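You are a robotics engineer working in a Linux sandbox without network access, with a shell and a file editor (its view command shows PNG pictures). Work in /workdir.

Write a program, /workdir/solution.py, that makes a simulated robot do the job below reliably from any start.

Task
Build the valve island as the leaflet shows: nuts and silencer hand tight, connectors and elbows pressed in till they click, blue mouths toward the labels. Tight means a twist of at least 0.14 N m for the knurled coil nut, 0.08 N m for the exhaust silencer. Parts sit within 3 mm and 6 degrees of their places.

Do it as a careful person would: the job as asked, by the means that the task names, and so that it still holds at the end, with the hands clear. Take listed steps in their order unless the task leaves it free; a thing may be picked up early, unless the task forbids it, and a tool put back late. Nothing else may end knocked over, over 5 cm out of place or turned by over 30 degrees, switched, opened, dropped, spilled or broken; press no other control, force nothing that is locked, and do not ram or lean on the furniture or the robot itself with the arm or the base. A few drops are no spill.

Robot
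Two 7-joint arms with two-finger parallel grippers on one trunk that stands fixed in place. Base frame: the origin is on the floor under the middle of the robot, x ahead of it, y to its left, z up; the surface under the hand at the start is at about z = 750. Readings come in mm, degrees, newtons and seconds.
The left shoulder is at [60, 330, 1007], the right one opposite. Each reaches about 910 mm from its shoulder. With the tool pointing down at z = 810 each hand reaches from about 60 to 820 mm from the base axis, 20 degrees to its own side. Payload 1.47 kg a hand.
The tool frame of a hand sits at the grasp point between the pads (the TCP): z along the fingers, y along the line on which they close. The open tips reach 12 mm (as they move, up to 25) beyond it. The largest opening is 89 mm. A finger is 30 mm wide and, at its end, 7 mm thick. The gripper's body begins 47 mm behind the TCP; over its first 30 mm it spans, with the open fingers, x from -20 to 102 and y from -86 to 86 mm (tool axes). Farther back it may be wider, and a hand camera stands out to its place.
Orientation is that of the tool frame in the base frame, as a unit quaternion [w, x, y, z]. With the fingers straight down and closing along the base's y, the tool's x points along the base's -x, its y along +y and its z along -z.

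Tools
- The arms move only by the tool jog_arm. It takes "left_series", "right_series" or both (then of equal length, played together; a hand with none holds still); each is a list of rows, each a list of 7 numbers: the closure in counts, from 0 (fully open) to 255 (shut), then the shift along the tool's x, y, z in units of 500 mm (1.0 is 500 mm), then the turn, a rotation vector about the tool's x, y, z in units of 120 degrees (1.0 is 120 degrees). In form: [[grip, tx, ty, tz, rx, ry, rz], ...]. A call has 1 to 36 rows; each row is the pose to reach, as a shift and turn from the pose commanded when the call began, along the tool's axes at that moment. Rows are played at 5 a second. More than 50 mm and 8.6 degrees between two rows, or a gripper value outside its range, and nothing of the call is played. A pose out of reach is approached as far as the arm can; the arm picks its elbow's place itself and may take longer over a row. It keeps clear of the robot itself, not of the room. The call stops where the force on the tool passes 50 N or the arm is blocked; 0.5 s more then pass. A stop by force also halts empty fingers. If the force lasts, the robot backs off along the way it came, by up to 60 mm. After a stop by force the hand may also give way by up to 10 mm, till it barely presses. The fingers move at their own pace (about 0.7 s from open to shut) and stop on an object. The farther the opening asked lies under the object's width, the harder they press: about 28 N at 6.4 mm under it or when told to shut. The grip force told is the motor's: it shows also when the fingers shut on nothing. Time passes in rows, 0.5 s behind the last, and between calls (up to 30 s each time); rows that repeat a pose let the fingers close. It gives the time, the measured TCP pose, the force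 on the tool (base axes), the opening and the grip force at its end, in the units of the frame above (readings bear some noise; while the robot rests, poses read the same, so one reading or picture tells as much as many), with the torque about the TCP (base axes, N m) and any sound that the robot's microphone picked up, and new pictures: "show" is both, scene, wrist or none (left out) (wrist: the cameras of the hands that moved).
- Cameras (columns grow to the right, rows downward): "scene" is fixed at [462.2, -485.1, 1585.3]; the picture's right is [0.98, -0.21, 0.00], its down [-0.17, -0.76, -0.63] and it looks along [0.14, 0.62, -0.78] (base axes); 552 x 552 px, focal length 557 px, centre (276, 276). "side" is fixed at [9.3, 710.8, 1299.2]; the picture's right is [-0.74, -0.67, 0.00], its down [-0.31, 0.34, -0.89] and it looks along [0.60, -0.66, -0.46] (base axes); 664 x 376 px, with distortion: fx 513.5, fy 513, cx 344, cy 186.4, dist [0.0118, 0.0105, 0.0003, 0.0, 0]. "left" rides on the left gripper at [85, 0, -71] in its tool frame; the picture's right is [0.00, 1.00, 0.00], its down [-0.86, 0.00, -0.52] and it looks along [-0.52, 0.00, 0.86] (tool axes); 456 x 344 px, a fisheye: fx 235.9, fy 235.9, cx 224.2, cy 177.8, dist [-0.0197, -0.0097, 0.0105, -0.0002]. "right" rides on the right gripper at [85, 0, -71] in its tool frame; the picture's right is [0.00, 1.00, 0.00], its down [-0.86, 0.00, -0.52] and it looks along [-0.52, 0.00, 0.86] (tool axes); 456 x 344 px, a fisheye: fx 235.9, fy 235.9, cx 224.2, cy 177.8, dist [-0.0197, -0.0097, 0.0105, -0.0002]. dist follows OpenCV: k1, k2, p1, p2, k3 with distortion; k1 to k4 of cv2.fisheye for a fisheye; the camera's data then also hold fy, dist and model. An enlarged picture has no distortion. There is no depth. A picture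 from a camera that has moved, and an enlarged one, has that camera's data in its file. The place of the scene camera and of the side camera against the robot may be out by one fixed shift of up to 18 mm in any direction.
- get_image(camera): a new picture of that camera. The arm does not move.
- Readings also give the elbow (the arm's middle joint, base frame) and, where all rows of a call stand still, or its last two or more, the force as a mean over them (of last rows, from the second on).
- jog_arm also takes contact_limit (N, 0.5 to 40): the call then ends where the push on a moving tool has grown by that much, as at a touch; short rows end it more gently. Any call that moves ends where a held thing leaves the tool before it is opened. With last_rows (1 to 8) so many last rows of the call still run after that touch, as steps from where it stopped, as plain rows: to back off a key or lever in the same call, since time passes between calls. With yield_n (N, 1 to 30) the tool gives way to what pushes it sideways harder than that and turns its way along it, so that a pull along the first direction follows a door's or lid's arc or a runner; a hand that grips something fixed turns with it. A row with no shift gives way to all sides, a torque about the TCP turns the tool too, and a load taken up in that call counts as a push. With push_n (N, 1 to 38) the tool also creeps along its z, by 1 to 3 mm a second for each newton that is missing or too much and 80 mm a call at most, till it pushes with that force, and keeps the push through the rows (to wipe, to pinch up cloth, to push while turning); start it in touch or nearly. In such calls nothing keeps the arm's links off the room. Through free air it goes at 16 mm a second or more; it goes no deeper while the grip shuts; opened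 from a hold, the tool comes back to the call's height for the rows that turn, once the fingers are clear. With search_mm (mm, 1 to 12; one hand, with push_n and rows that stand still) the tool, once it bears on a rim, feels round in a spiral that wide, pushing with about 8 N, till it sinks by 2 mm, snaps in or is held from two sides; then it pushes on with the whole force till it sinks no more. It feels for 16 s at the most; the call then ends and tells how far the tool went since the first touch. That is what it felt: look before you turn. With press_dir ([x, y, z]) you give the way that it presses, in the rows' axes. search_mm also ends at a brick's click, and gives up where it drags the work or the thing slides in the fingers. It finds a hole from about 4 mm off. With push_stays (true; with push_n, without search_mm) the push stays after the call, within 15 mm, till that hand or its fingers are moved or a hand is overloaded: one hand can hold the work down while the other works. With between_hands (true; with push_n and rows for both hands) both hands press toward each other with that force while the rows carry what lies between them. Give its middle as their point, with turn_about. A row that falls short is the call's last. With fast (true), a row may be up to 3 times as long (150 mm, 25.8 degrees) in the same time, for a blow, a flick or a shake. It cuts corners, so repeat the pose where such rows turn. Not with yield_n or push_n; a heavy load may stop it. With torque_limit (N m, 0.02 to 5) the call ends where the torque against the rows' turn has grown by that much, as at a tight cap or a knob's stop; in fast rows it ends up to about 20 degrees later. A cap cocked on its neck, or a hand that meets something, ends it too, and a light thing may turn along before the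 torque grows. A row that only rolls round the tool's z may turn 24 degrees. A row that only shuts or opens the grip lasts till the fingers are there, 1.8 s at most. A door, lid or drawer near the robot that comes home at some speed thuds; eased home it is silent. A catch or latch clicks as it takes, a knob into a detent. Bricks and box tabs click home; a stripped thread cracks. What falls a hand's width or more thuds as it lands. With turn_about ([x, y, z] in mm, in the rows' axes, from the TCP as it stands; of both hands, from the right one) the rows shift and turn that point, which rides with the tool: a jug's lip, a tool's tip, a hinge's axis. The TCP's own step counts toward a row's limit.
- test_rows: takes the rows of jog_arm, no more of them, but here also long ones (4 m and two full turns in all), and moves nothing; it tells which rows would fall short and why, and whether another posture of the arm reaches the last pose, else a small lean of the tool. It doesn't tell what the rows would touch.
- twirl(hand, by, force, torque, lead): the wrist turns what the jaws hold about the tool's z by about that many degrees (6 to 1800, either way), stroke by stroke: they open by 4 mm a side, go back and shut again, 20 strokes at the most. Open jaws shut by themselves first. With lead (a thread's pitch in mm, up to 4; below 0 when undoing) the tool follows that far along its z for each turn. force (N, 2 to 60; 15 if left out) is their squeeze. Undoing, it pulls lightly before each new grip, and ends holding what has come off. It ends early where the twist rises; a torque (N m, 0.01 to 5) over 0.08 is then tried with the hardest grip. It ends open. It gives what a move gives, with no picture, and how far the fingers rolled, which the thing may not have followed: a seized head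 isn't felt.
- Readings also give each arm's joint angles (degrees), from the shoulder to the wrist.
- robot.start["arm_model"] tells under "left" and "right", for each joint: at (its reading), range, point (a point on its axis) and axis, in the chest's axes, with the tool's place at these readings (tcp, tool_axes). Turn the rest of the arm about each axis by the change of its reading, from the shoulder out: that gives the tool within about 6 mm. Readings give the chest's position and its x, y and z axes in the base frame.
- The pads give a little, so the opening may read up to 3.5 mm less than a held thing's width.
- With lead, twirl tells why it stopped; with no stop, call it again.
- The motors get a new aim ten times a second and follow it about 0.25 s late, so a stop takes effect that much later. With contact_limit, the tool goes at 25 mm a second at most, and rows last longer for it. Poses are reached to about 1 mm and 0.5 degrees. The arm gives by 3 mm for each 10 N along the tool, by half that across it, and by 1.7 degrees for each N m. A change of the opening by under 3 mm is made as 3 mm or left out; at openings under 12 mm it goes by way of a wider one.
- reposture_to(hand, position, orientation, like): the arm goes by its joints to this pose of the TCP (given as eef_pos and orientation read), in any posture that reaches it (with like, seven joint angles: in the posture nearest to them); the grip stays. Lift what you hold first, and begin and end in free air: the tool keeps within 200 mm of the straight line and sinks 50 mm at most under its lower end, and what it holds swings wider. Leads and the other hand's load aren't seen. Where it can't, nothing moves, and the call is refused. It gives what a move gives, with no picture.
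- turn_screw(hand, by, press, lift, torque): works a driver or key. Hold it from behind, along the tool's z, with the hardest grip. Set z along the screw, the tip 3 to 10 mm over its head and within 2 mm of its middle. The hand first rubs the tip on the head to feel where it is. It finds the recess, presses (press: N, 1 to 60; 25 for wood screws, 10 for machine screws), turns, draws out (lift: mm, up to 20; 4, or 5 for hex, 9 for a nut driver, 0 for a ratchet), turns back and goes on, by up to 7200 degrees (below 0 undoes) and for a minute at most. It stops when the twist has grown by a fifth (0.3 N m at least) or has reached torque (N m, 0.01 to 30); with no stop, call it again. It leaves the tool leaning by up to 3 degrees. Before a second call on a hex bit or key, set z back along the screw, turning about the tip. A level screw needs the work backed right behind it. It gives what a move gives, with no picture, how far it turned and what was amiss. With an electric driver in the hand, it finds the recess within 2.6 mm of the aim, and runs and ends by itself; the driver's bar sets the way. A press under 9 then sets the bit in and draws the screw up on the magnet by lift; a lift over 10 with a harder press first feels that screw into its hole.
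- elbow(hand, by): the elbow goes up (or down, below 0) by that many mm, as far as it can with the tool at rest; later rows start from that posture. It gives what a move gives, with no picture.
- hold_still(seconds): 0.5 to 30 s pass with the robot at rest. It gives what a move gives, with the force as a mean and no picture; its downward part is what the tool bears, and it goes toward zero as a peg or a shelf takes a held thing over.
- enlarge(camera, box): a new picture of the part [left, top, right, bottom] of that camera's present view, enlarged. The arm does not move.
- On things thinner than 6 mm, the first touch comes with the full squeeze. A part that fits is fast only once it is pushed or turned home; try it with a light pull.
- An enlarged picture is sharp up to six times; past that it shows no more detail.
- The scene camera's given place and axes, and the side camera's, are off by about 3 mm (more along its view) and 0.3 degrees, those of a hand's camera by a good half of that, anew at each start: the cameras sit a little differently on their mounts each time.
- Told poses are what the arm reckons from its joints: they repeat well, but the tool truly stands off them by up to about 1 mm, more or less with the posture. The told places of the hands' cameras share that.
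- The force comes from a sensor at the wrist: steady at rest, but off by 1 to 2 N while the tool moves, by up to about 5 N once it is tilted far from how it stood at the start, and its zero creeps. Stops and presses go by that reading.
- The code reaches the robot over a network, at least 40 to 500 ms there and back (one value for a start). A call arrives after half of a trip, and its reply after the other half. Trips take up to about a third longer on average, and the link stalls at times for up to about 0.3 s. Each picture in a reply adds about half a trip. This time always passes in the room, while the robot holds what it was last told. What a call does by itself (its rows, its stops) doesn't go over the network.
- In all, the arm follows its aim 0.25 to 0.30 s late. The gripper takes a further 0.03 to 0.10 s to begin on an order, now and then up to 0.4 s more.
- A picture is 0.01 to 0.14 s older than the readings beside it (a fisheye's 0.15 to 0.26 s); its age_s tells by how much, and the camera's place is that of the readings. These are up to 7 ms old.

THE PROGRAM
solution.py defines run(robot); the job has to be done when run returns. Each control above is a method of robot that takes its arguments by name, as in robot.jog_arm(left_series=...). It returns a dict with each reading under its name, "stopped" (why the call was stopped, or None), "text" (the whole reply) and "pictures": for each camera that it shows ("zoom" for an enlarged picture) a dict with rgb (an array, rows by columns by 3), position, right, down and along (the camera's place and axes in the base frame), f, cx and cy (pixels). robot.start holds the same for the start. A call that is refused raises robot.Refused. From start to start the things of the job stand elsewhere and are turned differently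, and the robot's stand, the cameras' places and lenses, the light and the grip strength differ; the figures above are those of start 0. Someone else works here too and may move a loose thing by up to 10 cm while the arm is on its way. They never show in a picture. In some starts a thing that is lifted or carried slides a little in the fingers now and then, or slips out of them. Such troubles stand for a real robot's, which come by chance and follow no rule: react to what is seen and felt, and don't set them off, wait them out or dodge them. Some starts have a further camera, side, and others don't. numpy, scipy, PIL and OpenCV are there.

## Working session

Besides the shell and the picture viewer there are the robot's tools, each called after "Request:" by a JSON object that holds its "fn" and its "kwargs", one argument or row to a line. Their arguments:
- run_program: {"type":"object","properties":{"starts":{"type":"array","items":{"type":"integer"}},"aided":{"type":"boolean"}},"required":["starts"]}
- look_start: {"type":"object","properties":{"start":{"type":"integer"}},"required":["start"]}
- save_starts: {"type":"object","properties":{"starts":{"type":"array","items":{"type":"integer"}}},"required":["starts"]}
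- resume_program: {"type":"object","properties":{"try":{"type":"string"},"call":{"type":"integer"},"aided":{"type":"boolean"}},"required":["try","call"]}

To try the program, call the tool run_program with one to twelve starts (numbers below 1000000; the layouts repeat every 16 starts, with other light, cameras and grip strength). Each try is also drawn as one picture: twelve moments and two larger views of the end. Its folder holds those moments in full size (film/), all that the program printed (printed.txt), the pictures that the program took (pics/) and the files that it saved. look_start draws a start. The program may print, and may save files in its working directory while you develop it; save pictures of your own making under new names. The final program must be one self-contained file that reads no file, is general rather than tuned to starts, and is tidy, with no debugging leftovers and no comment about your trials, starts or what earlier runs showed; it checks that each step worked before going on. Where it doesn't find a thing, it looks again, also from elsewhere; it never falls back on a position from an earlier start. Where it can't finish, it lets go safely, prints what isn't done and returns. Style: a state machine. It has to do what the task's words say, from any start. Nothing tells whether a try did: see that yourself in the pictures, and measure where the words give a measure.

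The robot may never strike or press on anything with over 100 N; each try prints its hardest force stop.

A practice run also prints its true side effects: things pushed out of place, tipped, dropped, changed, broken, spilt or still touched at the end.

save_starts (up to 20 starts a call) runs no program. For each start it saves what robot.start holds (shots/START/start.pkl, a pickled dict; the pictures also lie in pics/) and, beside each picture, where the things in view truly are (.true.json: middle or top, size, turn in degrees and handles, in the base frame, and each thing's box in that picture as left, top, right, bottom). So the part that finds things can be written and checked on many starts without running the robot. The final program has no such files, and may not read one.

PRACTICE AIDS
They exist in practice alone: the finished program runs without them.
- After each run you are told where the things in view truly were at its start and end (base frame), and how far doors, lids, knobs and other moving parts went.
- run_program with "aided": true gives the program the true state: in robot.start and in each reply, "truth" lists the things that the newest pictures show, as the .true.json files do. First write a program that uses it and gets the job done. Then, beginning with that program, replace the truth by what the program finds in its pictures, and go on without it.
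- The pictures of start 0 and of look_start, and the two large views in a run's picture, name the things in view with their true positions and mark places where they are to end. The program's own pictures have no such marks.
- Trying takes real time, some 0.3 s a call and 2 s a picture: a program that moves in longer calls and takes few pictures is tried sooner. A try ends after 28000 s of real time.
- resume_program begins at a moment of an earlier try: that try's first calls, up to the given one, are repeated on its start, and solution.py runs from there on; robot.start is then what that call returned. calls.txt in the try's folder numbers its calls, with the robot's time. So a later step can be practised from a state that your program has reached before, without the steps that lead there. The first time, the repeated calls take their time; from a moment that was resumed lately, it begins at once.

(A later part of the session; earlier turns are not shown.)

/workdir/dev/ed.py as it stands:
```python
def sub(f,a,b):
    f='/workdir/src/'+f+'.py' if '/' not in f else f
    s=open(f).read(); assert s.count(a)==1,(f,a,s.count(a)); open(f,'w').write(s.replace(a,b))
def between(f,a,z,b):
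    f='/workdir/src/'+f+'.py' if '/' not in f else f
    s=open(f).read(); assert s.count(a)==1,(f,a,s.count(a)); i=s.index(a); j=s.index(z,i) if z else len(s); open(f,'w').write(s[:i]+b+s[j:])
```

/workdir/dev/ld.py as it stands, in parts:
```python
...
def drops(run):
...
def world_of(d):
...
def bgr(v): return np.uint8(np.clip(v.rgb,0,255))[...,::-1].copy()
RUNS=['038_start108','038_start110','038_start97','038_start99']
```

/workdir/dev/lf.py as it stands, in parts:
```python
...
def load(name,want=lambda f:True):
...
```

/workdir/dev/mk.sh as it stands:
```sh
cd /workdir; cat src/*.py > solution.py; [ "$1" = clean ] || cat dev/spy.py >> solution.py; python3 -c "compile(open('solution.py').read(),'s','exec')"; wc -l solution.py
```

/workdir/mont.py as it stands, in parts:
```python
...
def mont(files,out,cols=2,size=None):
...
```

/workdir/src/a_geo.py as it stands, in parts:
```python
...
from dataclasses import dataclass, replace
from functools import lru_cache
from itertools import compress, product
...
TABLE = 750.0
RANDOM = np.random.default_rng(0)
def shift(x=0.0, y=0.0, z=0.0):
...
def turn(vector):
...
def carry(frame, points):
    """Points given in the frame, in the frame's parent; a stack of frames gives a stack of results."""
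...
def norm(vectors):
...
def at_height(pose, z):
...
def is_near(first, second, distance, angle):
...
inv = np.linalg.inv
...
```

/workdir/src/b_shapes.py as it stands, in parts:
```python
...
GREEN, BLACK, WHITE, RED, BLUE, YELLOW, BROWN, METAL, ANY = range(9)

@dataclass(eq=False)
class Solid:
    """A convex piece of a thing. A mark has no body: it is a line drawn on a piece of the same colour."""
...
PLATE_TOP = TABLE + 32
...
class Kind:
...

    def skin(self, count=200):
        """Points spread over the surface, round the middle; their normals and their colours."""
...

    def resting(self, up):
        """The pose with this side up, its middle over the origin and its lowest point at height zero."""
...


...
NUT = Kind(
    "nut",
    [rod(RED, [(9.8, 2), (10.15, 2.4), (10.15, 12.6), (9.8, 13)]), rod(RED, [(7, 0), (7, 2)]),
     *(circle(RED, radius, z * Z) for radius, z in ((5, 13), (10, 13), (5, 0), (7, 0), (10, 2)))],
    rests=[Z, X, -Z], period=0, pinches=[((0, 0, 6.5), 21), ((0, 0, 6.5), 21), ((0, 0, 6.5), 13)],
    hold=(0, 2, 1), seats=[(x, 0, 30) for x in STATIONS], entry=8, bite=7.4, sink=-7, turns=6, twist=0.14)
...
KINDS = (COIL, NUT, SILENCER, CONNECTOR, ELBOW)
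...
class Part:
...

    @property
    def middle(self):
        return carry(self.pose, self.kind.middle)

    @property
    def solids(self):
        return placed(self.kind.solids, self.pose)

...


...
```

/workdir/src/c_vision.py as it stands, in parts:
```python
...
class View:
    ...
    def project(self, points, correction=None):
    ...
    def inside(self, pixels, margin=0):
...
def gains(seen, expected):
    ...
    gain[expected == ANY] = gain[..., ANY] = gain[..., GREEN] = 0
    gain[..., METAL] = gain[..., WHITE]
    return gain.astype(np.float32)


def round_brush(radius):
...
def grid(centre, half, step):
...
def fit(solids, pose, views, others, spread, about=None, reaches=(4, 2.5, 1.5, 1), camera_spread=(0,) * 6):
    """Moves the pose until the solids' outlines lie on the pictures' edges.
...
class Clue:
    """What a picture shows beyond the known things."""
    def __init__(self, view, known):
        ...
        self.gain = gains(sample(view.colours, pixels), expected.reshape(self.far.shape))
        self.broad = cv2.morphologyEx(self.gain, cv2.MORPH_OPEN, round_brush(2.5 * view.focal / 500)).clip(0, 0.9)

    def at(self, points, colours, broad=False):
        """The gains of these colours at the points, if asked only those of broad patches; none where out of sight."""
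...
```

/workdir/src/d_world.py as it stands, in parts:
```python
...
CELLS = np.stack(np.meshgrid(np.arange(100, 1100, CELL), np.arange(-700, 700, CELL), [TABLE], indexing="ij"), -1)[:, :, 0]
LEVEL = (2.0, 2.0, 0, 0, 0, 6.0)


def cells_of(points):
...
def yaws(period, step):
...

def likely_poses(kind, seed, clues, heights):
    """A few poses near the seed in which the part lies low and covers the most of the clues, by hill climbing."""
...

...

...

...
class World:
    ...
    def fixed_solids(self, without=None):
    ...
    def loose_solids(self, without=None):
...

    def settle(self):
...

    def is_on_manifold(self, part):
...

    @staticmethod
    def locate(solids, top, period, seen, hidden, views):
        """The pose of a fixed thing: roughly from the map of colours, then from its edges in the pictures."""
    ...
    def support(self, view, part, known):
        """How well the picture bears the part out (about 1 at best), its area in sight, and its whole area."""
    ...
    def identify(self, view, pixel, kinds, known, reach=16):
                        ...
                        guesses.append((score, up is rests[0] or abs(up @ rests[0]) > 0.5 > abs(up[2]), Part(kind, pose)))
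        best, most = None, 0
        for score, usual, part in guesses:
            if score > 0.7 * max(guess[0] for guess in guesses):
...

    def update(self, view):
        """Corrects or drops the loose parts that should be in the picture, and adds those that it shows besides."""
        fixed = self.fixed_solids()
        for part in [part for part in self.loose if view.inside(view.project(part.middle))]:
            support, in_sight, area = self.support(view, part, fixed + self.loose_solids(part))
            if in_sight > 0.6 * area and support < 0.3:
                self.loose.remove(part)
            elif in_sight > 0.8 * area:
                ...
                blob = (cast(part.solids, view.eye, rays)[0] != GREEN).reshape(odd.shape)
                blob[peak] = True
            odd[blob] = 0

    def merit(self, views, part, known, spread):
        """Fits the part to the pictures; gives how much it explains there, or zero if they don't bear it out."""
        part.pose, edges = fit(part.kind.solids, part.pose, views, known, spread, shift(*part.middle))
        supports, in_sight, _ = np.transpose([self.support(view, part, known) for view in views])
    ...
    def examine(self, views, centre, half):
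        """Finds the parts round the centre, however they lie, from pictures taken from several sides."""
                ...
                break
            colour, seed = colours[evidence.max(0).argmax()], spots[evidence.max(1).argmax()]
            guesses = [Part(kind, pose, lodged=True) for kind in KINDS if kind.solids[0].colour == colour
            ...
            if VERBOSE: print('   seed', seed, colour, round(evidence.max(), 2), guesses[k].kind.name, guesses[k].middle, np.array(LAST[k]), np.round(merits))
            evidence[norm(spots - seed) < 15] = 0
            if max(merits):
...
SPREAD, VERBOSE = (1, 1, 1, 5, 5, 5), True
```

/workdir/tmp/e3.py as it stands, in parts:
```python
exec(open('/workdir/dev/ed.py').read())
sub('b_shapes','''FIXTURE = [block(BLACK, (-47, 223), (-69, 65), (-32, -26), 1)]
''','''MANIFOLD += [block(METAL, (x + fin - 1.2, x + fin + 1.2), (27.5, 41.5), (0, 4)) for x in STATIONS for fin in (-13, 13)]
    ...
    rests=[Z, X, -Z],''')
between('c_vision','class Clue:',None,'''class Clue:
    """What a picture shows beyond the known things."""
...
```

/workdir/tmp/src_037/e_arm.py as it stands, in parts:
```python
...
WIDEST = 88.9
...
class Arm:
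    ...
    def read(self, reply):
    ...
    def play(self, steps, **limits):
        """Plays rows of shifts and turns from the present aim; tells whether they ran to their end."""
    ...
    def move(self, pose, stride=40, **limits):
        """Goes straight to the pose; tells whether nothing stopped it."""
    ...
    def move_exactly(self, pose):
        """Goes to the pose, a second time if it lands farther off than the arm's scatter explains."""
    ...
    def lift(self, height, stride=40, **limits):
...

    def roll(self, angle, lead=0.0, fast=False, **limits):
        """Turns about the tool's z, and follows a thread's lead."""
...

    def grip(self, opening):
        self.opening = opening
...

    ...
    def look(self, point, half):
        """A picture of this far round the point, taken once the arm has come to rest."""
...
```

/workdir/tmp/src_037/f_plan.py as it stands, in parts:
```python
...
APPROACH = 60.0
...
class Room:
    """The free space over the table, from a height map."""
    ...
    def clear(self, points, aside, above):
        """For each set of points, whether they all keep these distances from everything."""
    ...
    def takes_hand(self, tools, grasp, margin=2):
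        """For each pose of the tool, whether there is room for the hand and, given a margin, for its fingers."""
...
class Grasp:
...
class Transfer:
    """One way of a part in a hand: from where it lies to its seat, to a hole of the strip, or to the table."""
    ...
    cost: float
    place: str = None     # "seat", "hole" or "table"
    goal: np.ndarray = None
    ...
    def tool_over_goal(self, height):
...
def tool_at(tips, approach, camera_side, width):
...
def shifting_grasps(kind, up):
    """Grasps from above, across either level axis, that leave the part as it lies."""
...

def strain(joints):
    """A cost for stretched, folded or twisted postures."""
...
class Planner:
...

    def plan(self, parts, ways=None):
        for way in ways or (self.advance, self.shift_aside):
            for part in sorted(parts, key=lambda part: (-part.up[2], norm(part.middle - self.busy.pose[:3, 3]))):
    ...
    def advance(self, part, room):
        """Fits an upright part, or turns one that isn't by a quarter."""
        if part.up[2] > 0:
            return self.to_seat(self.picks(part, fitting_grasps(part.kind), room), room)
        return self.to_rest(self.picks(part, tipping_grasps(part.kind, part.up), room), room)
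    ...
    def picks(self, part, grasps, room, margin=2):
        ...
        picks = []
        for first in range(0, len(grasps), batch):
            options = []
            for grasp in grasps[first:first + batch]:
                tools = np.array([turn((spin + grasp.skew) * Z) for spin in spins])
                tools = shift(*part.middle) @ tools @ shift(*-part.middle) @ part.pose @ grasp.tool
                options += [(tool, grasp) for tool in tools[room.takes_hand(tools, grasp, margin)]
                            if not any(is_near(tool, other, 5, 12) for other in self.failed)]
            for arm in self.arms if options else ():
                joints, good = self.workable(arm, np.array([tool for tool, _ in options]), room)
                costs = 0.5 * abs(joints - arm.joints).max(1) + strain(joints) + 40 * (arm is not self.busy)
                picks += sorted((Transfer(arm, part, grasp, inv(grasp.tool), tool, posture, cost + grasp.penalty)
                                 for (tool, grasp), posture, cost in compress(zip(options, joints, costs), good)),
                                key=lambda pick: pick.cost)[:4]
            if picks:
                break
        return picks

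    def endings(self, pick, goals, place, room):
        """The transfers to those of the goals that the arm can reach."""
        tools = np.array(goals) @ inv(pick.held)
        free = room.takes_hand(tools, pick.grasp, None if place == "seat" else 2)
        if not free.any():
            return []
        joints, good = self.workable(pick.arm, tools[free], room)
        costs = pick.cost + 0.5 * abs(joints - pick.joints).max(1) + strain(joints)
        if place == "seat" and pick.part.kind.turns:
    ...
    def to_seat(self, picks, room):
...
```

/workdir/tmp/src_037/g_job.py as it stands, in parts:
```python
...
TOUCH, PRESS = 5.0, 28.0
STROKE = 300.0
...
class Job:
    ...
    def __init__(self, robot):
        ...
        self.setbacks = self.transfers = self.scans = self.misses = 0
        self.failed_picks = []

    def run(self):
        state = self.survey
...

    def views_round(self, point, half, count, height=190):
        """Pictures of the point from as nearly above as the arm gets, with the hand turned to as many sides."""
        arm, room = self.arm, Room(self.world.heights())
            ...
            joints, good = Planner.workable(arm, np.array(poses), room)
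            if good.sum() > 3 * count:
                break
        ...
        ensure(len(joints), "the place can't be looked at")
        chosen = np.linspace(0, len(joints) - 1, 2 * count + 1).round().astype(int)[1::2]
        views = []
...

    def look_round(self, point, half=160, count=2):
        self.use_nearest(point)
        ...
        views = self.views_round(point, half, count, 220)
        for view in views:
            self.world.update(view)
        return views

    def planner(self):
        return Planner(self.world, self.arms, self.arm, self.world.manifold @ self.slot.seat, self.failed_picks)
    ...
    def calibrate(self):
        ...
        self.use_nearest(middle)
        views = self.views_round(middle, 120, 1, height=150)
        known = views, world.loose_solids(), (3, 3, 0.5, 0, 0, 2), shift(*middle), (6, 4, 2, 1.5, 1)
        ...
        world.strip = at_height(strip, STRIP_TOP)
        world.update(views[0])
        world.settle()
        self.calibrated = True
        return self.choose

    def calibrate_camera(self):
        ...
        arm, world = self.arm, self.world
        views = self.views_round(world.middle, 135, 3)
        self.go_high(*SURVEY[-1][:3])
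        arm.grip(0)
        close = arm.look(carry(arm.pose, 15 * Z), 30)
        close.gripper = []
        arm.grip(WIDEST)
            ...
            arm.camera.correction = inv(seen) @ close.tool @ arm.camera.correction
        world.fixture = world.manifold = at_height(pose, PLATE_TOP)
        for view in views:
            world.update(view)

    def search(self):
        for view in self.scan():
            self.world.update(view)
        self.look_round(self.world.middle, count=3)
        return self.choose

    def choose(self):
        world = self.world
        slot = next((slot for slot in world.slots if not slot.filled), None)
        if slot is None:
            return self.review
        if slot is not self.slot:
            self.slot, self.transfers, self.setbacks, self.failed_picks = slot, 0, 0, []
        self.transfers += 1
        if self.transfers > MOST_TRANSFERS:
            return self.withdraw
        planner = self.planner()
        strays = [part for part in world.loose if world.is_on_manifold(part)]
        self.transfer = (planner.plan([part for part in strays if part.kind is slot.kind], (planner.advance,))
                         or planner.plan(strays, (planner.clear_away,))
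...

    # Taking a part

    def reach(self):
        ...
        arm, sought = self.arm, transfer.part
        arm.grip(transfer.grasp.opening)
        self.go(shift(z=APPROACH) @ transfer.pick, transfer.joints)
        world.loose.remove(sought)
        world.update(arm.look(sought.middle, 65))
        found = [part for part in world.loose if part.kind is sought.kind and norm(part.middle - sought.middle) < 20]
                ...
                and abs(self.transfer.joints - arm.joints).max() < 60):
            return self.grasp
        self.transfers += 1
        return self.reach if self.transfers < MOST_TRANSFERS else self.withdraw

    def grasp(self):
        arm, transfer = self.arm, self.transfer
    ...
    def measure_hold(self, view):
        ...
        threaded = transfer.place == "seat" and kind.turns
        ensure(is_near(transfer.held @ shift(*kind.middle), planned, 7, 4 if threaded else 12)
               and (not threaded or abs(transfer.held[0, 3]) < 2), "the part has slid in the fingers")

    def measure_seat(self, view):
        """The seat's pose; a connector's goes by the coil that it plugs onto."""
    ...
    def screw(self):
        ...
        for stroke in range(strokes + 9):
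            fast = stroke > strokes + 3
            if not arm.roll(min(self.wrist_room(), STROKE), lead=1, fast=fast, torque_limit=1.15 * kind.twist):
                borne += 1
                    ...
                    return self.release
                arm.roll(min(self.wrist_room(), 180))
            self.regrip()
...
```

```bash
cd /workdir; cat > tmp/e4.py <<'EOF'
exec(open('/workdir/dev/ed.py').read())
sub('c_vision','''    gain[..., METAL] = gain[..., WHITE]
''','''    gain[..., WHITE] -= seen[..., METAL] * (expected == METAL)
    gain[..., METAL] = gain[..., WHITE]
''')
sub('c_vision','''        self.broad = cv2.morphologyEx(self.gain, cv2.MORPH_OPEN, round_brush(2.5 * view.focal / 500)).clip(0, 0.9)
''','''        size = view.focal / 200
        self.broad = cv2.GaussianBlur(cv2.morphologyEx(self.gain, cv2.MORPH_OPEN, round_brush(size)), (0, 0), size).clip(0)
''')
between('b_shapes','    def skin(self','    def resting','''    def skin(self):
        """Patches of the surface, round the middle: their places, their normals scaled by area, and their colours."""
        solids = [solid for solid in self.solids if not solid.mark]
        points = RANDOM.uniform(self.points.min(0) - 1, self.points.max(0) + 1, (100000, 3))
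        outside = [points @ solid.planes[:, :3].T + solid.planes[:, 3] for solid in solids]
        distances = np.array([values.max(1) for values in outside])
        faces = np.array([np.c_[solid.planes[values.argmax(1), :3], np.full(len(points), solid.colour)]
                          for solid, values in zip(solids, outside)])
        on = np.flatnonzero(abs(distances.min(0)) < 0.6)
        dots = np.c_[points[on] - self.middle, faces[distances.argmin(0)[on], on]]
        _, patch, counts = np.unique((dots * (*[4 / self.radius] * 3, 0.8, 0.8, 0.8, 1)).round(), axis=0,
                                     return_inverse=True, return_counts=True)
        sums = np.transpose([np.bincount(patch.ravel(), column) for column in dots.T])[counts > 5]
        counts = counts[counts > 5, None]
        return sums[:, :3] / counts, sums[:, 3:6] / len(on), (sums[:, 6:] / counts).astype(int).ravel()

''')
between('d_world','def likely_poses','@dataclass(eq=False)\nclass Slot','''def likely_parts(kind, seed, clues, heights):
    """Parts near the seed, level and tilted, that lie low and cover the most of the clues; found by hill climbing."""
    points, normals, colours = kind.skin()
    heights = cv2.erode(heights, round_brush(1))

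    def scores(poses):
        spots = carry(poses, points)
        facing = [(clue.view.eye - seed) / norm(clue.view.eye - seed) @ poses[:, :3, :3] @ normals.T for clue in clues]
        covered = np.mean([clue.at(spots, colours) * area.clip(0) for clue, area in zip(clues, facing)], 0).sum(1)
        return covered - MU * (heights[cells_of(spots)] - spots[..., 2]).clip(0, 3).mean(1) - LAM * poses[:, 2, 3]

    def jiggled(poses, count, spread):
        poses = np.repeat(poses, count, 0)
        steps = RANDOM.normal(0, spread, (len(poses), 6))
        poses[:, :3, :3] = Rotation.from_rotvec(steps[:, 3:], degrees=True).as_matrix() @ poses[:, :3, :3]
        poses[:, :3, 3] += steps[:, :3]
        return poses

    def climb(start, climbers, freedom):
        poses = jiggled([start], 60 * climbers, np.repeat((kind.radius / 3, 180), 3) * freedom)
        poses = poses[scores(poses).argsort()[-climbers:]]
        for size in np.geomspace(1.3, 0.12, 16):
            broods = jiggled(poses, 16, np.repeat((3, 15), 3) * size * freedom).reshape(-1, 16, 4, 4)
            broods[:, 0] = poses
            poses = broods[np.arange(climbers), scores(broods.reshape(-1, 4, 4)).reshape(-1, 16).argmax(1)]
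        return poses[scores(poses).argsort()[::-1]] @ shift(*-kind.middle)

    floor = np.percentile(heights[cells_of(grid(seed, 4, 2))], 30)
    level = [climb(shift(*seed[:2], floor) @ kind.resting(up) @ shift(*kind.middle), 5, (1, 1, 0, 0, 0, 1))[0]
             for up in kind.rests]
    tilted = []
    for pose in climb(shift(*seed), 40, 1):
        if all(pose[:3, 2] @ other[:3, 2] < 0.9 or (kind.period and abs(pose[:3, 0] @ other[:3, 0]) < 0.9) for other in tilted):
            tilted.append(pose)
    return ([(Part(kind, pose, lodged=floor > TABLE), LEVEL) for pose in level]
            + [(Part(kind, pose, lodged=True), SPREAD) for pose in tilted[:8]])
MU, LAM = 0.15, 0.002


''')
between('d_world','            colour, seed = colours[evidence','            evidence[norm','''            spot, colour = np.unravel_index(evidence.argmax(), evidence.shape)
            seed = spots[spot]
            guesses = [guess for kind in KINDS if kind.solids[0].colour == colours[colour]
                       for guess in likely_parts(kind, seed, clues, heights)]
            merits, LAST = [], []
            for guess, spread in guesses: merits.append(self.merit(views, guess, known, spread) * (1.1 if spread is LEVEL else 1)); LAST.append(self.last)
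            guesses = [g for g, _ in guesses]
            k = np.argmax(merits)
            if VERBOSE: print('   seed', seed, colour, round(evidence.max(), 2), guesses[k].kind.name, guesses[k].middle, np.array(LAST[k]), np.round(merits).astype(int))
''')
EOF
python3 tmp/e4.py; python3 - <<'EOF'
exec(open('/workdir/dev/ld.py').read())
import time
for k in KINDS:
    t=time.time(); p,n,c=k.skin(); print(k.name,len(p),norm(n).sum(),np.bincount(c),time.time()-t)
EOF
python3 tmp/t12.py 110 97
```

```text
coil 260 0.9875328176125824 [  0 209  16   0   0  35] 0.23233509063720703
nut 384 0.9882440490461497 [  0   0   0 384] 0.12368035316467285
silencer 268 0.9846730196173041 [  0   0   0   0   0  99 169] 0.14947247505187988
connector 327 0.9838745805531812 [  0  37 284   0   0   6] 0.11609959602355957
elbow 244 0.9618789429346235 [  0 197   0   0  47] 0.2391829490661621
   seed [547.94  39.44 790.  ] 1 0.85 connector [546.09  41.   797.39] [   0.73    0.85 2635.21] [   0    0    0 1653 2590 2608 1878 2163 1935 1801 2026 1776]
   seed [ 517.94 -119.56  794.  ] 1 0.79 connector [ 515.91 -121.27  793.  ] [   0.67    0.58 2624.69] [2084 1094 1652    0 1860 1508    0    0 1355 1811 1544 1415]
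   seed [ 478.94 -122.56  790.  ] 1 0.77 connector [ 482.66 -116.59  793.  ] [   0.69    0.61 2669.41] [2251    0 1535    0 2051 1570 1974 1638 1480    0 1480    0]
   seed [508.94  45.44 790.  ] 2 0.72 nut [508.32  38.29 788.5 ] [  0.77   0.91 962.79] [1147  819 1017  796  934  998  755 1036  767  816  876]
   seed [553.94  -5.56 790.  ] 3 0.7 silencer [545.96  -5.55 790.  ] [   0.62    0.72 1776.42] [1485    0    0 1352 1335    0]
   seed [481.94 -20.56 790.  ] 0 0.69 elbow [473.87 -24.88 789.1 ] [   0.71    0.94 1822.36] [   0    0    0    0    0    0    0    0    0    0    0    0    0    0 2042  680 1857 1728 1009  923    0  522  820    0]
110 5.9215428829193115 30.028484106063843
  nut       [607.  21. 756.] err [0.1 0.2 0.5] tilt 0 vs 0  Traceback (most recent call last):
  File "/workdir/tmp/t12.py", line 28, in <module>
    t1=time.time(); w.examine(d['views'],d['point'],150); print(r,t1-t0,time.time()-t1); compare(w,d,150)
                                                                                         ~~~~~~~^^^^^^^^^
  File "/workdir/tmp/t12.py", line 20, in compare
    print(f"  {k:9s} {c} err {np.round(p.middle-c,1)} tilt {t['tilt']} vs {tilt:.0f}",'lodged'*p.lodged,'BAD'*int(abs(tilt-t['tilt'])>15 or norm(p.middle-c)>3.5))
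                                                                                      ~~~~~~~~^~~~~~~~~
TypeError: can't multiply sequence by non-int of type 'numpy.bool'
```

```bash
cd /workdir; sed -i "s/'lodged'\*p.lodged/'lodged'*int(p.lodged)/" tmp/t12.py; cat > tmp/t13.py <<'EOF'
exec(open('/workdir/tmp/t12.py').read().split("if __name__")[0])
VERBOSE=False; cv2.setNumThreads(1)
for r in sys.argv[1:]:
    D=drops('038_start'+r); w=world_of(D[0])
    for i,d in enumerate(D):
        half=150 if d['half']==160 else 55; t0=time.time()
        if half==150 and i<len(D)-7 and not (r in('108','99') and i<6): continue
        if half==150:
            for v in d['views']: w.update(v)
        else:
            if not any(norm((np.array(t['centre'])-d['point'])[:2])<55 and t['centre'][2]>770 and 'coil'!=t['name'].split()[-1] for t in d['truth']): continue
        w.examine(d['views'],d['point'],half); print(r,i,half,round(time.time()-t0)); compare(w,d,half-5)
EOF
export OMP_NUM_THREADS=1 OPENBLAS_NUM_THREADS=1; (python3 tmp/t13.py 110 99 > tmp/o1.txt 2>&1 &  python3 tmp/t13.py 97 108 > tmp/o2.txt 2>&1; wait); cat tmp/o1.txt tmp/o2.txt | grep -c "tilt"; cat tmp/o1.txt tmp/o2.txt | grep -E "^[0-9]|BAD|MISS|FALSE|Error|line" | awk '/^[0-9]/{h=$0;next}{print h,$0}'
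```

```text
104
99 7 55 5   nut       [621. -54. 788.] err [-0.6  0.1  0.5] tilt 180 vs 0 lodged BAD
99 12 150 27   nut       [621. -54. 788.] err [-0.7  0.5  0.5] tilt 180 vs 0 lodged BAD
99 14 55 7   nut       [621. -54. 788.] err [-0.8  0.3 -2.2] tilt 180 vs 2 lodged BAD
99 15 150 36   nut       [617. -59. 788.] err [-0.7  0.2  0.5] tilt 180 vs 0 lodged BAD
97 2 55 5   nut       [545. -54. 793.] err [-0.3 -1.7  0. ] tilt 132 vs 45 lodged BAD
97 15 150 29   nut       [545. -54. 794.] err [ 0.4 -0.4 -0.9] tilt 131 vs 20 lodged BAD
```

```bash
cd /workdir; cat > tmp/t14.py <<'EOF'
exec(open('/workdir/dev/ld.py').read())
ims=[]; S=[]
for r in RUNS:
  for i,d in enumerate(drops(r)):
    for t in d['truth']:
        if 'nut' in t['name'] and t['tilt'] in (0,180) and norm((np.array(t['centre'])-d['point'])[:2])<70 and d['half']==80: S.append((r,i,t['tilt'],t['centre'],d))
print([s[:4] for s in S])
for s in [s for s in S if s[2]==180][:2]+[s for s in S if s[2]==0][:2]:
    for v in s[4]['views']:
        p=v.project(np.array(s[3])); r=int(17*v.focal/norm(v.eye-s[3]))
        ims.append(cv2.resize(cv2.getRectSubPix(np.uint8(255*(bgr(v)/255)**.7),(2*r,2*r),tuple(map(float,p))),(220,220),interpolation=cv2.INTER_CUBIC))
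mont(ims,'/workdir/tmp/m.png',6)
EOF
python3 tmp/t14.py
```

```text
[('038_start108', 7, 0, [572.0, 29.0, 788.0]), ('038_start108', 11, 0, [588.0, 185.0, 788.0]), ('038_start108', 13, 0, [588.0, 185.0, 788.0]), ('038_start108', 14, 0, [572.0, 29.0, 788.0]), ('038_start108', 16, 0, [568.0, 28.0, 788.0]), ('038_start108', 17, 0, [568.0, 28.0, 788.0]), ('038_start110', 11, 0, [508.0, 38.0, 788.0]), ('038_start110', 13, 0, [508.0, 38.0, 788.0]), ('038_start110', 16, 0, [508.0, 38.0, 788.0]), ('038_start99', 7, 180, [621.0, -54.0, 788.0]), ('038_start99', 8, 0, [606.0, 35.0, 788.0]), ('038_start99', 10, 0, [606.0, 35.0, 788.0]), ('038_start99', 11, 0, [606.0, 35.0, 788.0]), ('038_start99', 13, 0, [606.0, 35.0, 788.0]), ('038_start99', 14, 180, [621.0, -54.0, 788.0]), ('038_start99', 16, 0, [606.0, 35.0, 788.0]), ('038_start99', 16, 180, [617.0, -59.0, 788.0]), ('038_start99', 17, 180, [617.0, -59.0, 788.0])]
```

View /workdir/tmp/m.png

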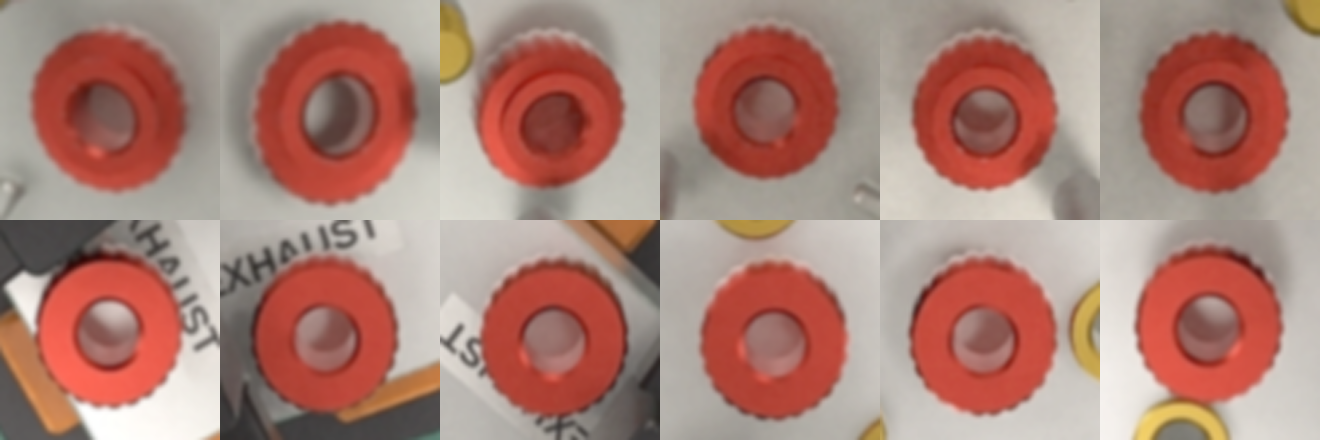

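```bash
cd /workdir; cat > tmp/t15.py <<'EOF'
exec(open('/workdir/dev/ld.py').read())
def both(vs,c,floor,others):
    return [fit(NUT.solids,shift(c[0],c[1],floor)@NUT.resting(up),vs,others,LEVEL,shift(*c))[1] for up in (Z,-Z)]
for r in ['035_start5','036_start13','036_start2','037_start100','037_start103','037_start105','037_start107']:
    print(r,[np.round(both(f['views'],carry(f['pose'],NUT.middle),TABLE,f['others']),2).tolist() for f in load(r,lambda f:f['who']=='loose' and f['kind']=='nut')])
for i,d in enumerate(drops('038_start99')):
    for t in d['truth']:
        if 'nut' in t['name'] and t['tilt'] in (0,180) and norm((np.array(t['centre'])-d['point'])[:2])<70 and d['half']==80:
            w=world_of(d); print(t['tilt'],[np.round(both([v],np.array(t['centre']),PLATE_TOP,w.fixed_solids()),2).tolist() for v in d['views']],np.round(both(d['views'],np.array(t['centre']),PLATE_TOP,w.fixed_solids()),2))
EOF
python3 tmp/t15.py
```

```text
035_start5 [[0.78, 0.56], [0.88, 0.58], [0.8, 0.56], [0.8, 0.56]]
036_start13 [[0.83, 0.56], [0.89, 0.58], [0.79, 0.53], [0.84, 0.58]]
036_start2 [[0.85, 0.59], [0.88, 0.59], [0.9, 0.61], [0.86, 0.59]]
037_start100 [[0.9, 0.6], [0.84, 0.59], [0.89, 0.59], [0.86, 0.61], [0.86, 0.58], [0.87, 0.6]]
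037_start103 [[0.83, 0.56], [0.82, 0.59], [0.89, 0.6], [0.87, 0.63], [0.85, 0.57]]
037_start105 [[0.74, 0.56], [0.9, 0.61], [0.88, 0.58], [0.63, 0.51], [0.78, 0.53]]
037_start107 [[0.91, 0.57], [0.87, 0.57], [0.88, 0.6], [0.86, 0.61], [0.86, 0.55]]
180 [[0.66, 0.64], [0.95, 0.77], [0.67, 0.68]] [0.79 0.65]
0 [[0.95, 0.67], [0.94, 0.71], [0.94, 0.64]] [0.82 0.52]
0 [[0.94, 0.68], [0.95, 0.68], [0.93, 0.65]] [0.83 0.52]
0 [[0.98, 0.67], [0.9, 0.59], [0.89, 0.54]] [0.92 0.62]
0 [[0.94, 0.7], [0.93, 0.67], [0.94, 0.69]] [0.96 0.67]
180 [[0.73, 0.6], [0.84, 0.72], [0.92, 0.74]] [0.72 0.71]
0 [[0.88, 0.57], [0.92, 0.7], [0.91, 0.7]] [0.89 0.67]
180 [[0.81, 0.71], [0.7, 0.71], [0.66, 0.69]] [0.61 0.63]
180 [[0.87, 0.77], [0.91, 0.68], [0.7, 0.76]] [0.7  0.67]
```

```bash
cd /workdir; grep -n -B9 "SETBACK align" runs/037_start100/log.txt | head -10 | cut -c1-150; grep -h -B6 "SETBACK align" runs/03[56]*/log.txt | cut -c1-150 | head -30; sed -n '/def merit/,$p' src/d_world.py
```

```text
334-    #289 jog r t498 r1 [688.5 -96.3 821.8] F[-0.2, 0.1, 0.0] M-0.01 w28.9/0.1 J[18, 49, 4, 69, -3, 62, -28]  
335-    #290 jog r t501 r2 [688.9 -95.7 776.8] F[-0.1, 0.0, 0.1] M0.0 w28.9/0.0 J[18, 52, 4, 70, -4, 57, -28] {'contact_limit': 5.0} 
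336-    #291 jog r t502 r1 [688.8 -95.7 776.7] F[-0.3, -0.2, 0.0] M0.0 w20.7/27.2 J[18, 52, 4, 70, -4, 57, -28]  
337-    #292 jog r t504 r2 [689.  -95.9 794.4] F[-0.3, -0.2, -0.2] M-0.01 w20.7/27.2 J[18, 51, 4, 70, -4, 59, -28] {'contact_limit': 12} 
338-carry t504 cpu29  
339-    #293 jog r t505 r1 [689.1 -96.  826.9] F[-0.3, -0.3, -0.2] M0.0 w20.7/28.1 J[18, 49, 4, 68, -3, 63, -28]  
340-    #294 rep r t508 r3 [510.8  72.6 866.8] F[0.1, 0.1, -0.1] M-0.01 w20.7/27.8 J[43, 31, -2, 91, 1, 58, -139]  
341-align t508 cpu30  
342-    fit measure_hold #296 support 0.92 moved [-1.5  0.1 -0.8] [ 0.  0. -0.]
343:SETBACK align the part has slid in the fingers
    fit <genexpr> #968 support 0.82 moved [-1.8 -0.4  1.4] [ 0. -0. -0.]
    fit <genexpr> #968 support 0.82 moved [ 4.1 -0.4  1.5] [ 0.  -0.1  0. ]
    fit <genexpr> #968 support 0.82 moved [-7.8 -0.3  1.4] [ 0.   0.  -0.1]
    fit <genexpr> #968 support 0.62 moved [-1.4 -0.4 -0.2] [0.  3.5 0.1]
    fit <genexpr> #968 support 0.82 moved [-1.8 -0.4  1.4] [  0. -15.  -0.]
    fit align #968 support 0.98 moved [-0.5  2.6 -0.1] [0. 0. 0.]
SETBACK align there is no room for the hand
    def merit(self, views, part, known, spread):
        """Fits the part to the pictures; gives how much it explains there, or zero if they don't bear it out."""
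        part.pose, edges = fit(part.kind.solids, part.pose, views, known, spread, shift(*part.middle))
        supports, in_sight, _ = np.transpose([self.support(view, part, known) for view in views])
        gain = supports @ in_sight
        self.last = (gain / max(in_sight.sum(), 1), edges, in_sight.sum())
        return gain * (0.5 + edges) * (gain > 0.3 * in_sight.sum() + 100 and edges > 0.35)

    def examine(self, views, centre, half):
        """Finds the parts round the centre, however they lie, from pictures taken from several sides."""
        fixed = self.fixed_solids()
        for part in [part for part in self.loose if norm(part.middle - centre) < half]:
            known = fixed + self.loose_solids(part)
            if part.lodged or not self.merit(views, part, known, LEVEL) or self.last[1] < 0.6:
                self.loose.remove(part)
        spots = np.concatenate([grid((*centre[:2], z), half, 3).reshape(-1, 3) for z in TABLE + np.arange(8, 80, 4)])
        spots = spots[self.table[cells_of(spots)]]
        colours, clues = [BLACK, WHITE, RED, BROWN], None
        for _ in range(12):
            if not clues:
                known, heights = fixed + self.loose_solids(), self.heights()
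                clues = [Clue(view, known) for view in views]
                over = spots[:, 2] - heights[cells_of(spots)]
                evidence = np.mean([clue.at(spots[:, None], colours, broad=True) for clue in clues], 0)
                evidence *= np.where(over > 0, 1 - abs(over - 10) / 100, 0)[:, None]
            if evidence.max() < 0.35:
                break
            spot, colour = np.unravel_index(evidence.argmax(), evidence.shape)
            seed = spots[spot]
            guesses = [guess for kind in KINDS if kind.solids[0].colour == colours[colour]
                       for guess in likely_parts(kind, seed, clues, heights)]
            merits, LAST = [], []
            for guess, spread in guesses: merits.append(self.merit(views, guess, known, spread) * (1.1 if spread is LEVEL else 1)); LAST.append(self.last)
            guesses = [g for g, _ in guesses]
            k = np.argmax(merits)
            if VERBOSE: print('   seed', seed, colour, round(evidence.max(), 2), guesses[k].kind.name, guesses[k].middle, np.array(LAST[k]), np.round(merits).astype(int))
            evidence[norm(spots - seed) < 15] = 0
            if max(merits):
                self.loose.append(guesses[np.argmax(merits)])
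                clues = None
SPREAD, VERBOSE = (1, 1, 1, 5, 5, 5), True
```

```bash
cd /workdir; cat > tmp/e5.py <<'EOF'
exec(open('/workdir/dev/ed.py').read())
sub('a_geo','from functools import lru_cache','from functools import cached_property, lru_cache')
sub('b_shapes','''    def skin(self):''','''    @cached_property
    def skin(self):''')
sub('b_shapes','''    @property
    def up(self):''','''    @property
    def level(self):
        return abs(self.pose[2, :3]).max() > 0.9999

    @property
    def up(self):''')
sub('d_world','kind.skin()','kind.skin')
sub('d_world','''LEVEL = (2.0, 2.0, 0, 0, 0, 6.0)
''','''LEVEL, TILTED = (2, 2, 0, 0, 0, 6), (1, 1, 1, 5, 5, 5)   # how far a guess at a part's pose may be off
''')
sub('d_world','''        return covered - MU * (heights[cells_of(spots)] - spots[..., 2]).clip(0, 3).mean(1) - LAM * poses[:, 2, 3]
''','''        sunk = (heights[cells_of(spots)] - spots[..., 2]).clip(0, 3).mean(1)
        return covered - 0.15 * sunk - 0.002 * poses[:, 2, 3]
''')
between('d_world','    tilted = []\n','@dataclass(eq=False)\nclass Slot','''    tilted = []
    for pose in climb(shift(*seed), 40, 1):
        if not kind.period:
            pose = pose @ turn(np.degrees(np.arctan2(pose[2, 1], pose[2, 0])) * Z)
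        if not any(is_near(pose, other, np.inf, 28) for other in tilted):
            tilted.append(pose)
    return [Part(kind, pose, floor > TABLE) for pose in level] + [Part(kind, pose, True) for pose in tilted[:8]]


''')
between('d_world','        best, most = None, 0\n','    def update(self','''        best = max((guess[0] for guess in guesses), default=0)
        return self.best_of([(part, 1.25 if usual else 1) for score, usual, part in guesses if score > 0.7 * best],
                            [view], known)

    def judge(self, part, views, known):
        """Fits the part to the pictures; gives how much of them it explains, and the share of its edges found."""
        part.pose, edges = fit(part.kind.solids, part.pose, views, known, LEVEL if part.level else TILTED,
                               shift(*part.middle))
        supports, in_sight, _ = np.transpose([self.support(view, part, known) for view in views])
        gain = supports @ in_sight
        return gain * (0.5 + edges) * (gain > 0.4 * in_sight.sum() > 40), edges

    def best_of(self, guesses, views, known, least_edges=0.0):
        """The best of these pairs of a part and the favour that it gets, or None if the pictures bear none out."""
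        best, most = None, 0
        for part, favour in guesses:
            merit, edges = self.judge(part, views, known)
            if merit * favour > most and edges >= least_edges:
                best, most = part, merit * favour
        return best

''')
sub('d_world','''        """Corrects or drops the loose parts that should be in the picture, and adds those that it shows besides."""
        fixed = self.fixed_solids()
''','''        """Corrects or drops the loose parts that should be in the picture, and adds those that it shows besides.

        Gives the places of the things that it can't make out.
        """
        fixed, riddles = self.fixed_solids(), []
''')
sub('d_world','''                blob[peak] = True
            odd[blob] = 0
''','''                blob[peak] = True
            elif whole and kinds:
                riddles.append(spots[peak])
            odd[blob] = 0
        return riddles
''')
between('d_world','    def merit(self',None,'''    def examine(self, views, centre):
        """Finds the parts round the centre, however they lie, from pictures taken from several sides."""
        for view in views:
            self.update(view)
        fixed = self.fixed_solids()
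        for part in list(self.loose):
            showing = [view for view in views if view.inside(view.project(part.middle), 20)]
            if len(showing) > 1 and abs(part.middle - centre).max() < 140:
                merit, edges = self.judge(part, showing, fixed + self.loose_solids(part))
                if part.lodged or not merit or edges < 0.6:
                    self.loose.remove(part)
        spots = np.concatenate([grid((*centre[:2], z), 150, 3).reshape(-1, 3) for z in TABLE + np.arange(8, 80, 4)])
        spots = spots[self.table[cells_of(spots)]]
        colours, clues = [BLACK, WHITE, RED, BROWN], None
        for _ in range(12):
            if not clues:
                known, heights = fixed + self.loose_solids(), self.heights()
                clues = [Clue(view, known) for view in views]
                over = spots[:, 2] - heights[cells_of(spots)]
                evidence = np.mean([clue.at(spots[:, None], colours, broad=True) for clue in clues], 0)
                evidence *= np.where(over > 0, 1 - abs(over - 10) / 100, 0)[:, None]
            if evidence.max() < 0.35:
                break
            spot, colour = np.unravel_index(evidence.argmax(), evidence.shape)
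            guesses = [(part, 1.1 if part.level else 1) for kind in KINDS if kind.solids[0].colour == colours[colour]
                       for part in likely_parts(kind, spots[spot], clues, heights)]
            part = self.best_of(guesses, views, known, least_edges=0.35)
            if part:
                self.loose.append(part)
                clues = None
            apart = norm(spots - spots[spot]) > 15
            spots, evidence = spots[apart], evidence[apart]
''')

# planner
sub('f_plan','''    place: str = None     # "seat", "hole" or "table"''','''    place: str = None     # "seat", "hole" or "table"; "aside" where a finger only pushes the part''')
sub('f_plan','''    def plan(self, parts, ways=None):
        for way in ways or (self.advance, self.shift_aside):''','''    def plan(self, parts):
        for way in (self.advance, self.shift_aside, self.clear_away, self.shove):''')
sub('f_plan','''        if part.up[2] > 0:
            return self.to_seat(''','''        if part.lodged:
            return None
        if part.up[2] > 0:
            return self.to_seat(''')
sub('f_plan','''    @staticmethod
    def workable(''','''    def shove(self, part, room):
        """Pushes a hemmed-in part with one finger to where it can be taken, if possible without a fall."""
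        core = carry(part.pose, part.kind.middle + 0.6 * part.kind.skin[0])
        grasps, floor = shifting_grasps(part.kind, part.up), carry(part.pose, part.kind.points)[:, 2].min()
        pushes, whole_room = [], Room(self.world.heights())
        for length, yaw in product((20, 35, 50, 70), yaws(360, 30)):
            way = (self.world.manifold @ yaw)[:3, 0]
            steps = np.array([shift(*way * step) for step in np.arange(5, length + 1, 5)])
            end = carry(steps[-1], part.middle)
            if room.clear(carry(steps, core), 0, -1).all() and self.world.table[cells_of(end)]:
                pushes.append((length + 40 * (room.heights[cells_of(end)] < floor - 15), way, steps))
        for _, way, steps in sorted(pushes, key=lambda push: push[0]):
            options = [(tool, grasp) for tool, grasp in pushing_fingers(part, way)
                       if whole_room.takes_hand(tool[None], grasp)[0] and room.takes_hand(steps @ tool, grasp).all()]
            picks, moved = self.starts(part, options, room), Part(part.kind, steps[-1] @ part.pose)
            if picks and (not part.level or self.picks(moved, grasps, room)):
                return replace(min(picks, key=lambda pick: pick.cost), place="aside", goal=moved.pose)
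        return None

    @staticmethod
    def workable(''')
between('f_plan','''        picks = []
        for first in range(0, len(grasps), batch):''','    def endings(','''        for first in range(0, len(grasps), batch):
            options = []
            for grasp in grasps[first:first + batch]:
                skewed = shift(*part.middle) @ turn(grasp.skew * Z) @ shift(*-part.middle) @ part.pose
                tools = skewed @ np.array([turn(spin * Z) for spin in spins]) @ grasp.tool
                tools = tools[abs(tools[:, 2, 1]) < 0.15]
                options += [(tool, grasp) for tool in tools[room.takes_hand(tools, grasp, margin)]]
            picks = self.starts(part, options, room)
            if picks:
                return picks
        return []

    def starts(self, part, options, room):
        """For each arm, the best few of these pairs of a tool pose and a grasp that haven't failed before."""
        options = [(tool, grasp) for tool, grasp in options if not any(is_near(tool, other, 5, 12) for other in self.failed)]
        picks = []
        for arm in self.arms if options else ():
            joints, good = self.workable(arm, np.array([tool for tool, _ in options]), room)
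            costs = 0.5 * abs(joints - arm.joints).max(1) + strain(joints) + 40 * (arm is not self.busy)
            picks += sorted((Transfer(arm, part, grasp, inv(grasp.tool), tool, posture, cost + grasp.penalty)
                             for (tool, grasp), posture, cost in compress(zip(options, joints, costs), good)),
                            key=lambda pick: pick.cost)[:4]
        return picks

''')
sub('f_plan','''def strain(joints):''','''def pushing_fingers(part, way):
    """Upright poses of the tool with one finger just behind the part, edge on or flat on, each with its opening."""
    points, across = carry(part.pose, part.kind.points), np.cross(Z, way)
    behind, floor = ((part.middle - points) @ way).max() + 4, points[:, 2].min()
    for (camera, depth), opening, finger, aside, height in product(
            ((way, 16), (-way, 16), (across, 10), (-across, 10)), (0, 32, 88), (1, -1), (0, -3, 3),
            np.arange(floor + 2, part.middle[2] + 5, 2.5)):
        tips = (part.middle - way * (behind + depth) + across * aside) * (1, 1, 0) + height * Z
        tool = tool_at(tips, -Z, camera, opening) @ shift(y=finger * (opening / 2 + 3.5) * bool(opening))
        yield tool, Grasp(inv(part.pose) @ tool, opening, part.up, opening + 10 * (abs(aside) + height - floor), gap=0)


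def strain(joints):''')

# arm
between('e_arm','    def roll(self','    def grip(','''    def roll(self, angle, lead=0.0, axis=0.0, fast=False, **limits):
        """Turns about a line along the tool's z, at this x, and follows a thread's lead."""
        angles = np.linspace(0, angle, int(abs(angle) // (25.5 if fast else 23.5)) + 2)[1:]
        return self.play([np.r_[axis * X - carry(turn(step * Z), axis * X) + lead * step / 360 * Z, step * Z]
                          for step in angles], fast=fast, **limits)

''')

# job
sub('g_job','''        self.failed_picks = []

    def run''','''        self.failed_picks, self.riddles = [], []

    def run''')
between('g_job','    def look_round(self','    def planner(','''    def look_round(self, point, half=160):
        self.use_nearest(point)
        self.arm.grip(WIDEST)
        views = self.views_round(point, half, 220)
        self.world.examine(views, point)
        self.riddles = [spot for spot in self.riddles if norm(spot - point) > 90]
        return views

''')
sub('g_job','''    def views_round(self, point, half, count, height=190):
        """Pictures of the point from as nearly above as the arm gets, with the hand turned to as many sides."""''','''    def views_round(self, point, half, height):
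        """Pictures of the point from as nearly above as the arm gets, with the hand turned to three sides."""''')
sub('g_job','good.sum() > 3 * count','good.sum() > 9')
sub('g_job','2 * count + 1)','7)')
sub('g_job','self.views_round(world.middle, 135, 3)','self.views_round(world.middle, 135, 190)')
sub('g_job','self.views_round(middle, 120, 1, height=150)','self.views_round(middle, 120, 170)')
sub('g_job','''        world.update(views[0])
        world.settle()
''','''        world.settle()
        world.examine(views, middle)
''')
sub('g_job','''        world.fixture = world.manifold = at_height(pose, PLATE_TOP)
        for view in views:
            world.update(view)
''','''        world.fixture = world.manifold = at_height(pose, PLATE_TOP)
        world.settle()
        world.examine(views, world.middle)
''')
sub('g_job','''        for view in views:
            self.world.update(view)
        return self.calibrate
''','''        self.riddles = [spot for view in views for spot in self.world.update(view)]
        return self.calibrate
''')
between('g_job','    def search(self):','    def choose(','''    def search(self):
        """Looks the whole table over, and more closely at the manifold and where the last part was taken."""
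        world = self.world
        self.riddles = [spot for view in self.scan() for spot in world.update(view)]
        self.look_round(world.middle)
        if self.transfer and norm(self.transfer.part.middle - world.middle) > 120:
            self.look_round(self.transfer.part.middle)
        return self.choose

    def look_closer(self):
        """Looks from several sides at the nearest thing that a single picture didn't make out."""
        self.look_round(min(self.riddles, key=lambda spot: norm(spot - self.world.middle)))
        return self.choose

''')
between('g_job','''        strays = [part''','    # Taking a part','''        self.transfer = (planner.plan([part for part in world.loose if world.is_on_manifold(part)])
                         or planner.plan([part for part in world.loose if part.kind is slot.kind]))
        if self.transfer:
            return self.reach
        self.transfers += 1
        self.failed_picks = []
        return self.look_closer if self.riddles else self.search

''')
sub('g_job','''        world.loose.remove(sought)
        world.update(arm.look(sought.middle, 65))''','''        if not sought.lodged:
            world.loose.remove(sought)
        world.update(arm.look(sought.middle, 65))''')
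sub('g_job','''        planner = self.planner()
        self.transfer = planner.plan(found, None if sought.kind is self.slot.kind else (planner.clear_away,))
''','''        self.transfer = self.planner().plan(found)
''')
sub('g_job','''            return self.grasp
''','''            return self.shove if self.transfer.place == "aside" else self.grasp
''')
between('g_job','    def grasp(self):','        arm.grip(0)\n        self.check_grip()\n        held','''    def descend(self):
        arm, transfer = self.arm, self.transfer
        self.failed_picks.append(transfer.pick)
        arm.opening = transfer.grasp.opening
        arm.move_exactly(shift(z=APPROACH - 15) @ transfer.pick)
        arm.move(transfer.pick, stride=5, contact_limit=TOUCH)
        ensure(arm.pose[2, 3] < transfer.pick[2, 3] + 2.5, "the fingers met something on their way down")

    def shove(self):
        arm, transfer = self.arm, self.transfer
        self.descend()
        arm.move(transfer.tool_over_goal(0), stride=3, contact_limit=2 * TOUCH)
        back = (transfer.part.pose - transfer.goal)[:3, 3]
        arm.move(shift(*3 * back / norm(back)) @ arm.aim)
        ensure(arm.lift(APPROACH, stride=5, contact_limit=2 * TOUCH), "the hand didn't come free")
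        self.world.loose.append(Part(transfer.part.kind, transfer.goal, lodged=True))
        self.look_round(carry(transfer.goal, transfer.part.kind.middle))
        return self.choose

    def grasp(self):
        arm, transfer = self.arm, self.transfer
        self.descend()
''')
between('g_job','''        ensure(is_near(transfer.held @ shift''','    def measure_seat','''        ensure(is_near(transfer.held @ shift(*kind.middle), planned, 7, 4 if threaded else 12),
               "the part has slid in the fingers")

''')
sub('g_job','''            fast = stroke > strokes + 3
            if not arm.roll(min(self.wrist_room(), STROKE), lead=1, fast=fast, torque_limit=1.15 * kind.twist):''','''            axis, fast = self.transfer.held[0, 3] * (stroke == 0), stroke > strokes + 3
            if not arm.roll(min(self.wrist_room(), STROKE), 1, axis, fast, torque_limit=1.15 * kind.twist):''')
sub('g_job','''                arm.roll(min(self.wrist_room(), 180))''','''                arm.roll(min(self.wrist_room(), 180), axis=axis)''')
sub('g_job','''        arm.grip(transfer.grasp.opening)
        arm.roll(self.wrist_room() - STROKE)''','''        arm.grip(transfer.grasp.opening)
        arm.roll(self.wrist_room() - STROKE)''')
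EOF
python3 tmp/e5.py; sh dev/mk.sh; sed -n '/def regrip/,/def release/p' src/g_job.py; sed -n '/def review/,/def withdraw/p' src/g_job.py
```

```text
1940 solution.py
    def regrip(self):
        """Lets go, turns back, and takes the part again on the seat's axis."""
        arm, transfer = self.arm, self.transfer
        arm.grip(transfer.grasp.opening)
        arm.roll(self.wrist_room() - STROKE)
        upright = turn(yaw_of(arm.aim @ inv(transfer.grasp.tool)) * Z)
        arm.move(shift(*transfer.goal[:3, 3] + 1.3 * Z) @ upright @ transfer.grasp.tool)
        arm.grip(0)
        self.check_grip()

    def release(self):
    def review(self):
        """Looks the island over once more; the coils are hidden under the parts that they bear."""
        world = self.world
        views = self.look_round(world.middle + 20 * Z, 130)
        world.manifold = fit(world.island(), world.manifold, views, world.surroundings(), (1.5, 1.5, 0.6, 0, 0, 0.4),
                             shift(*world.middle))[0]
        for slot in world.slots:
            slot.filled = slot.kind is COIL or self.sits_well(slot, views)
        return self.withdraw

    def withdraw(self):
```

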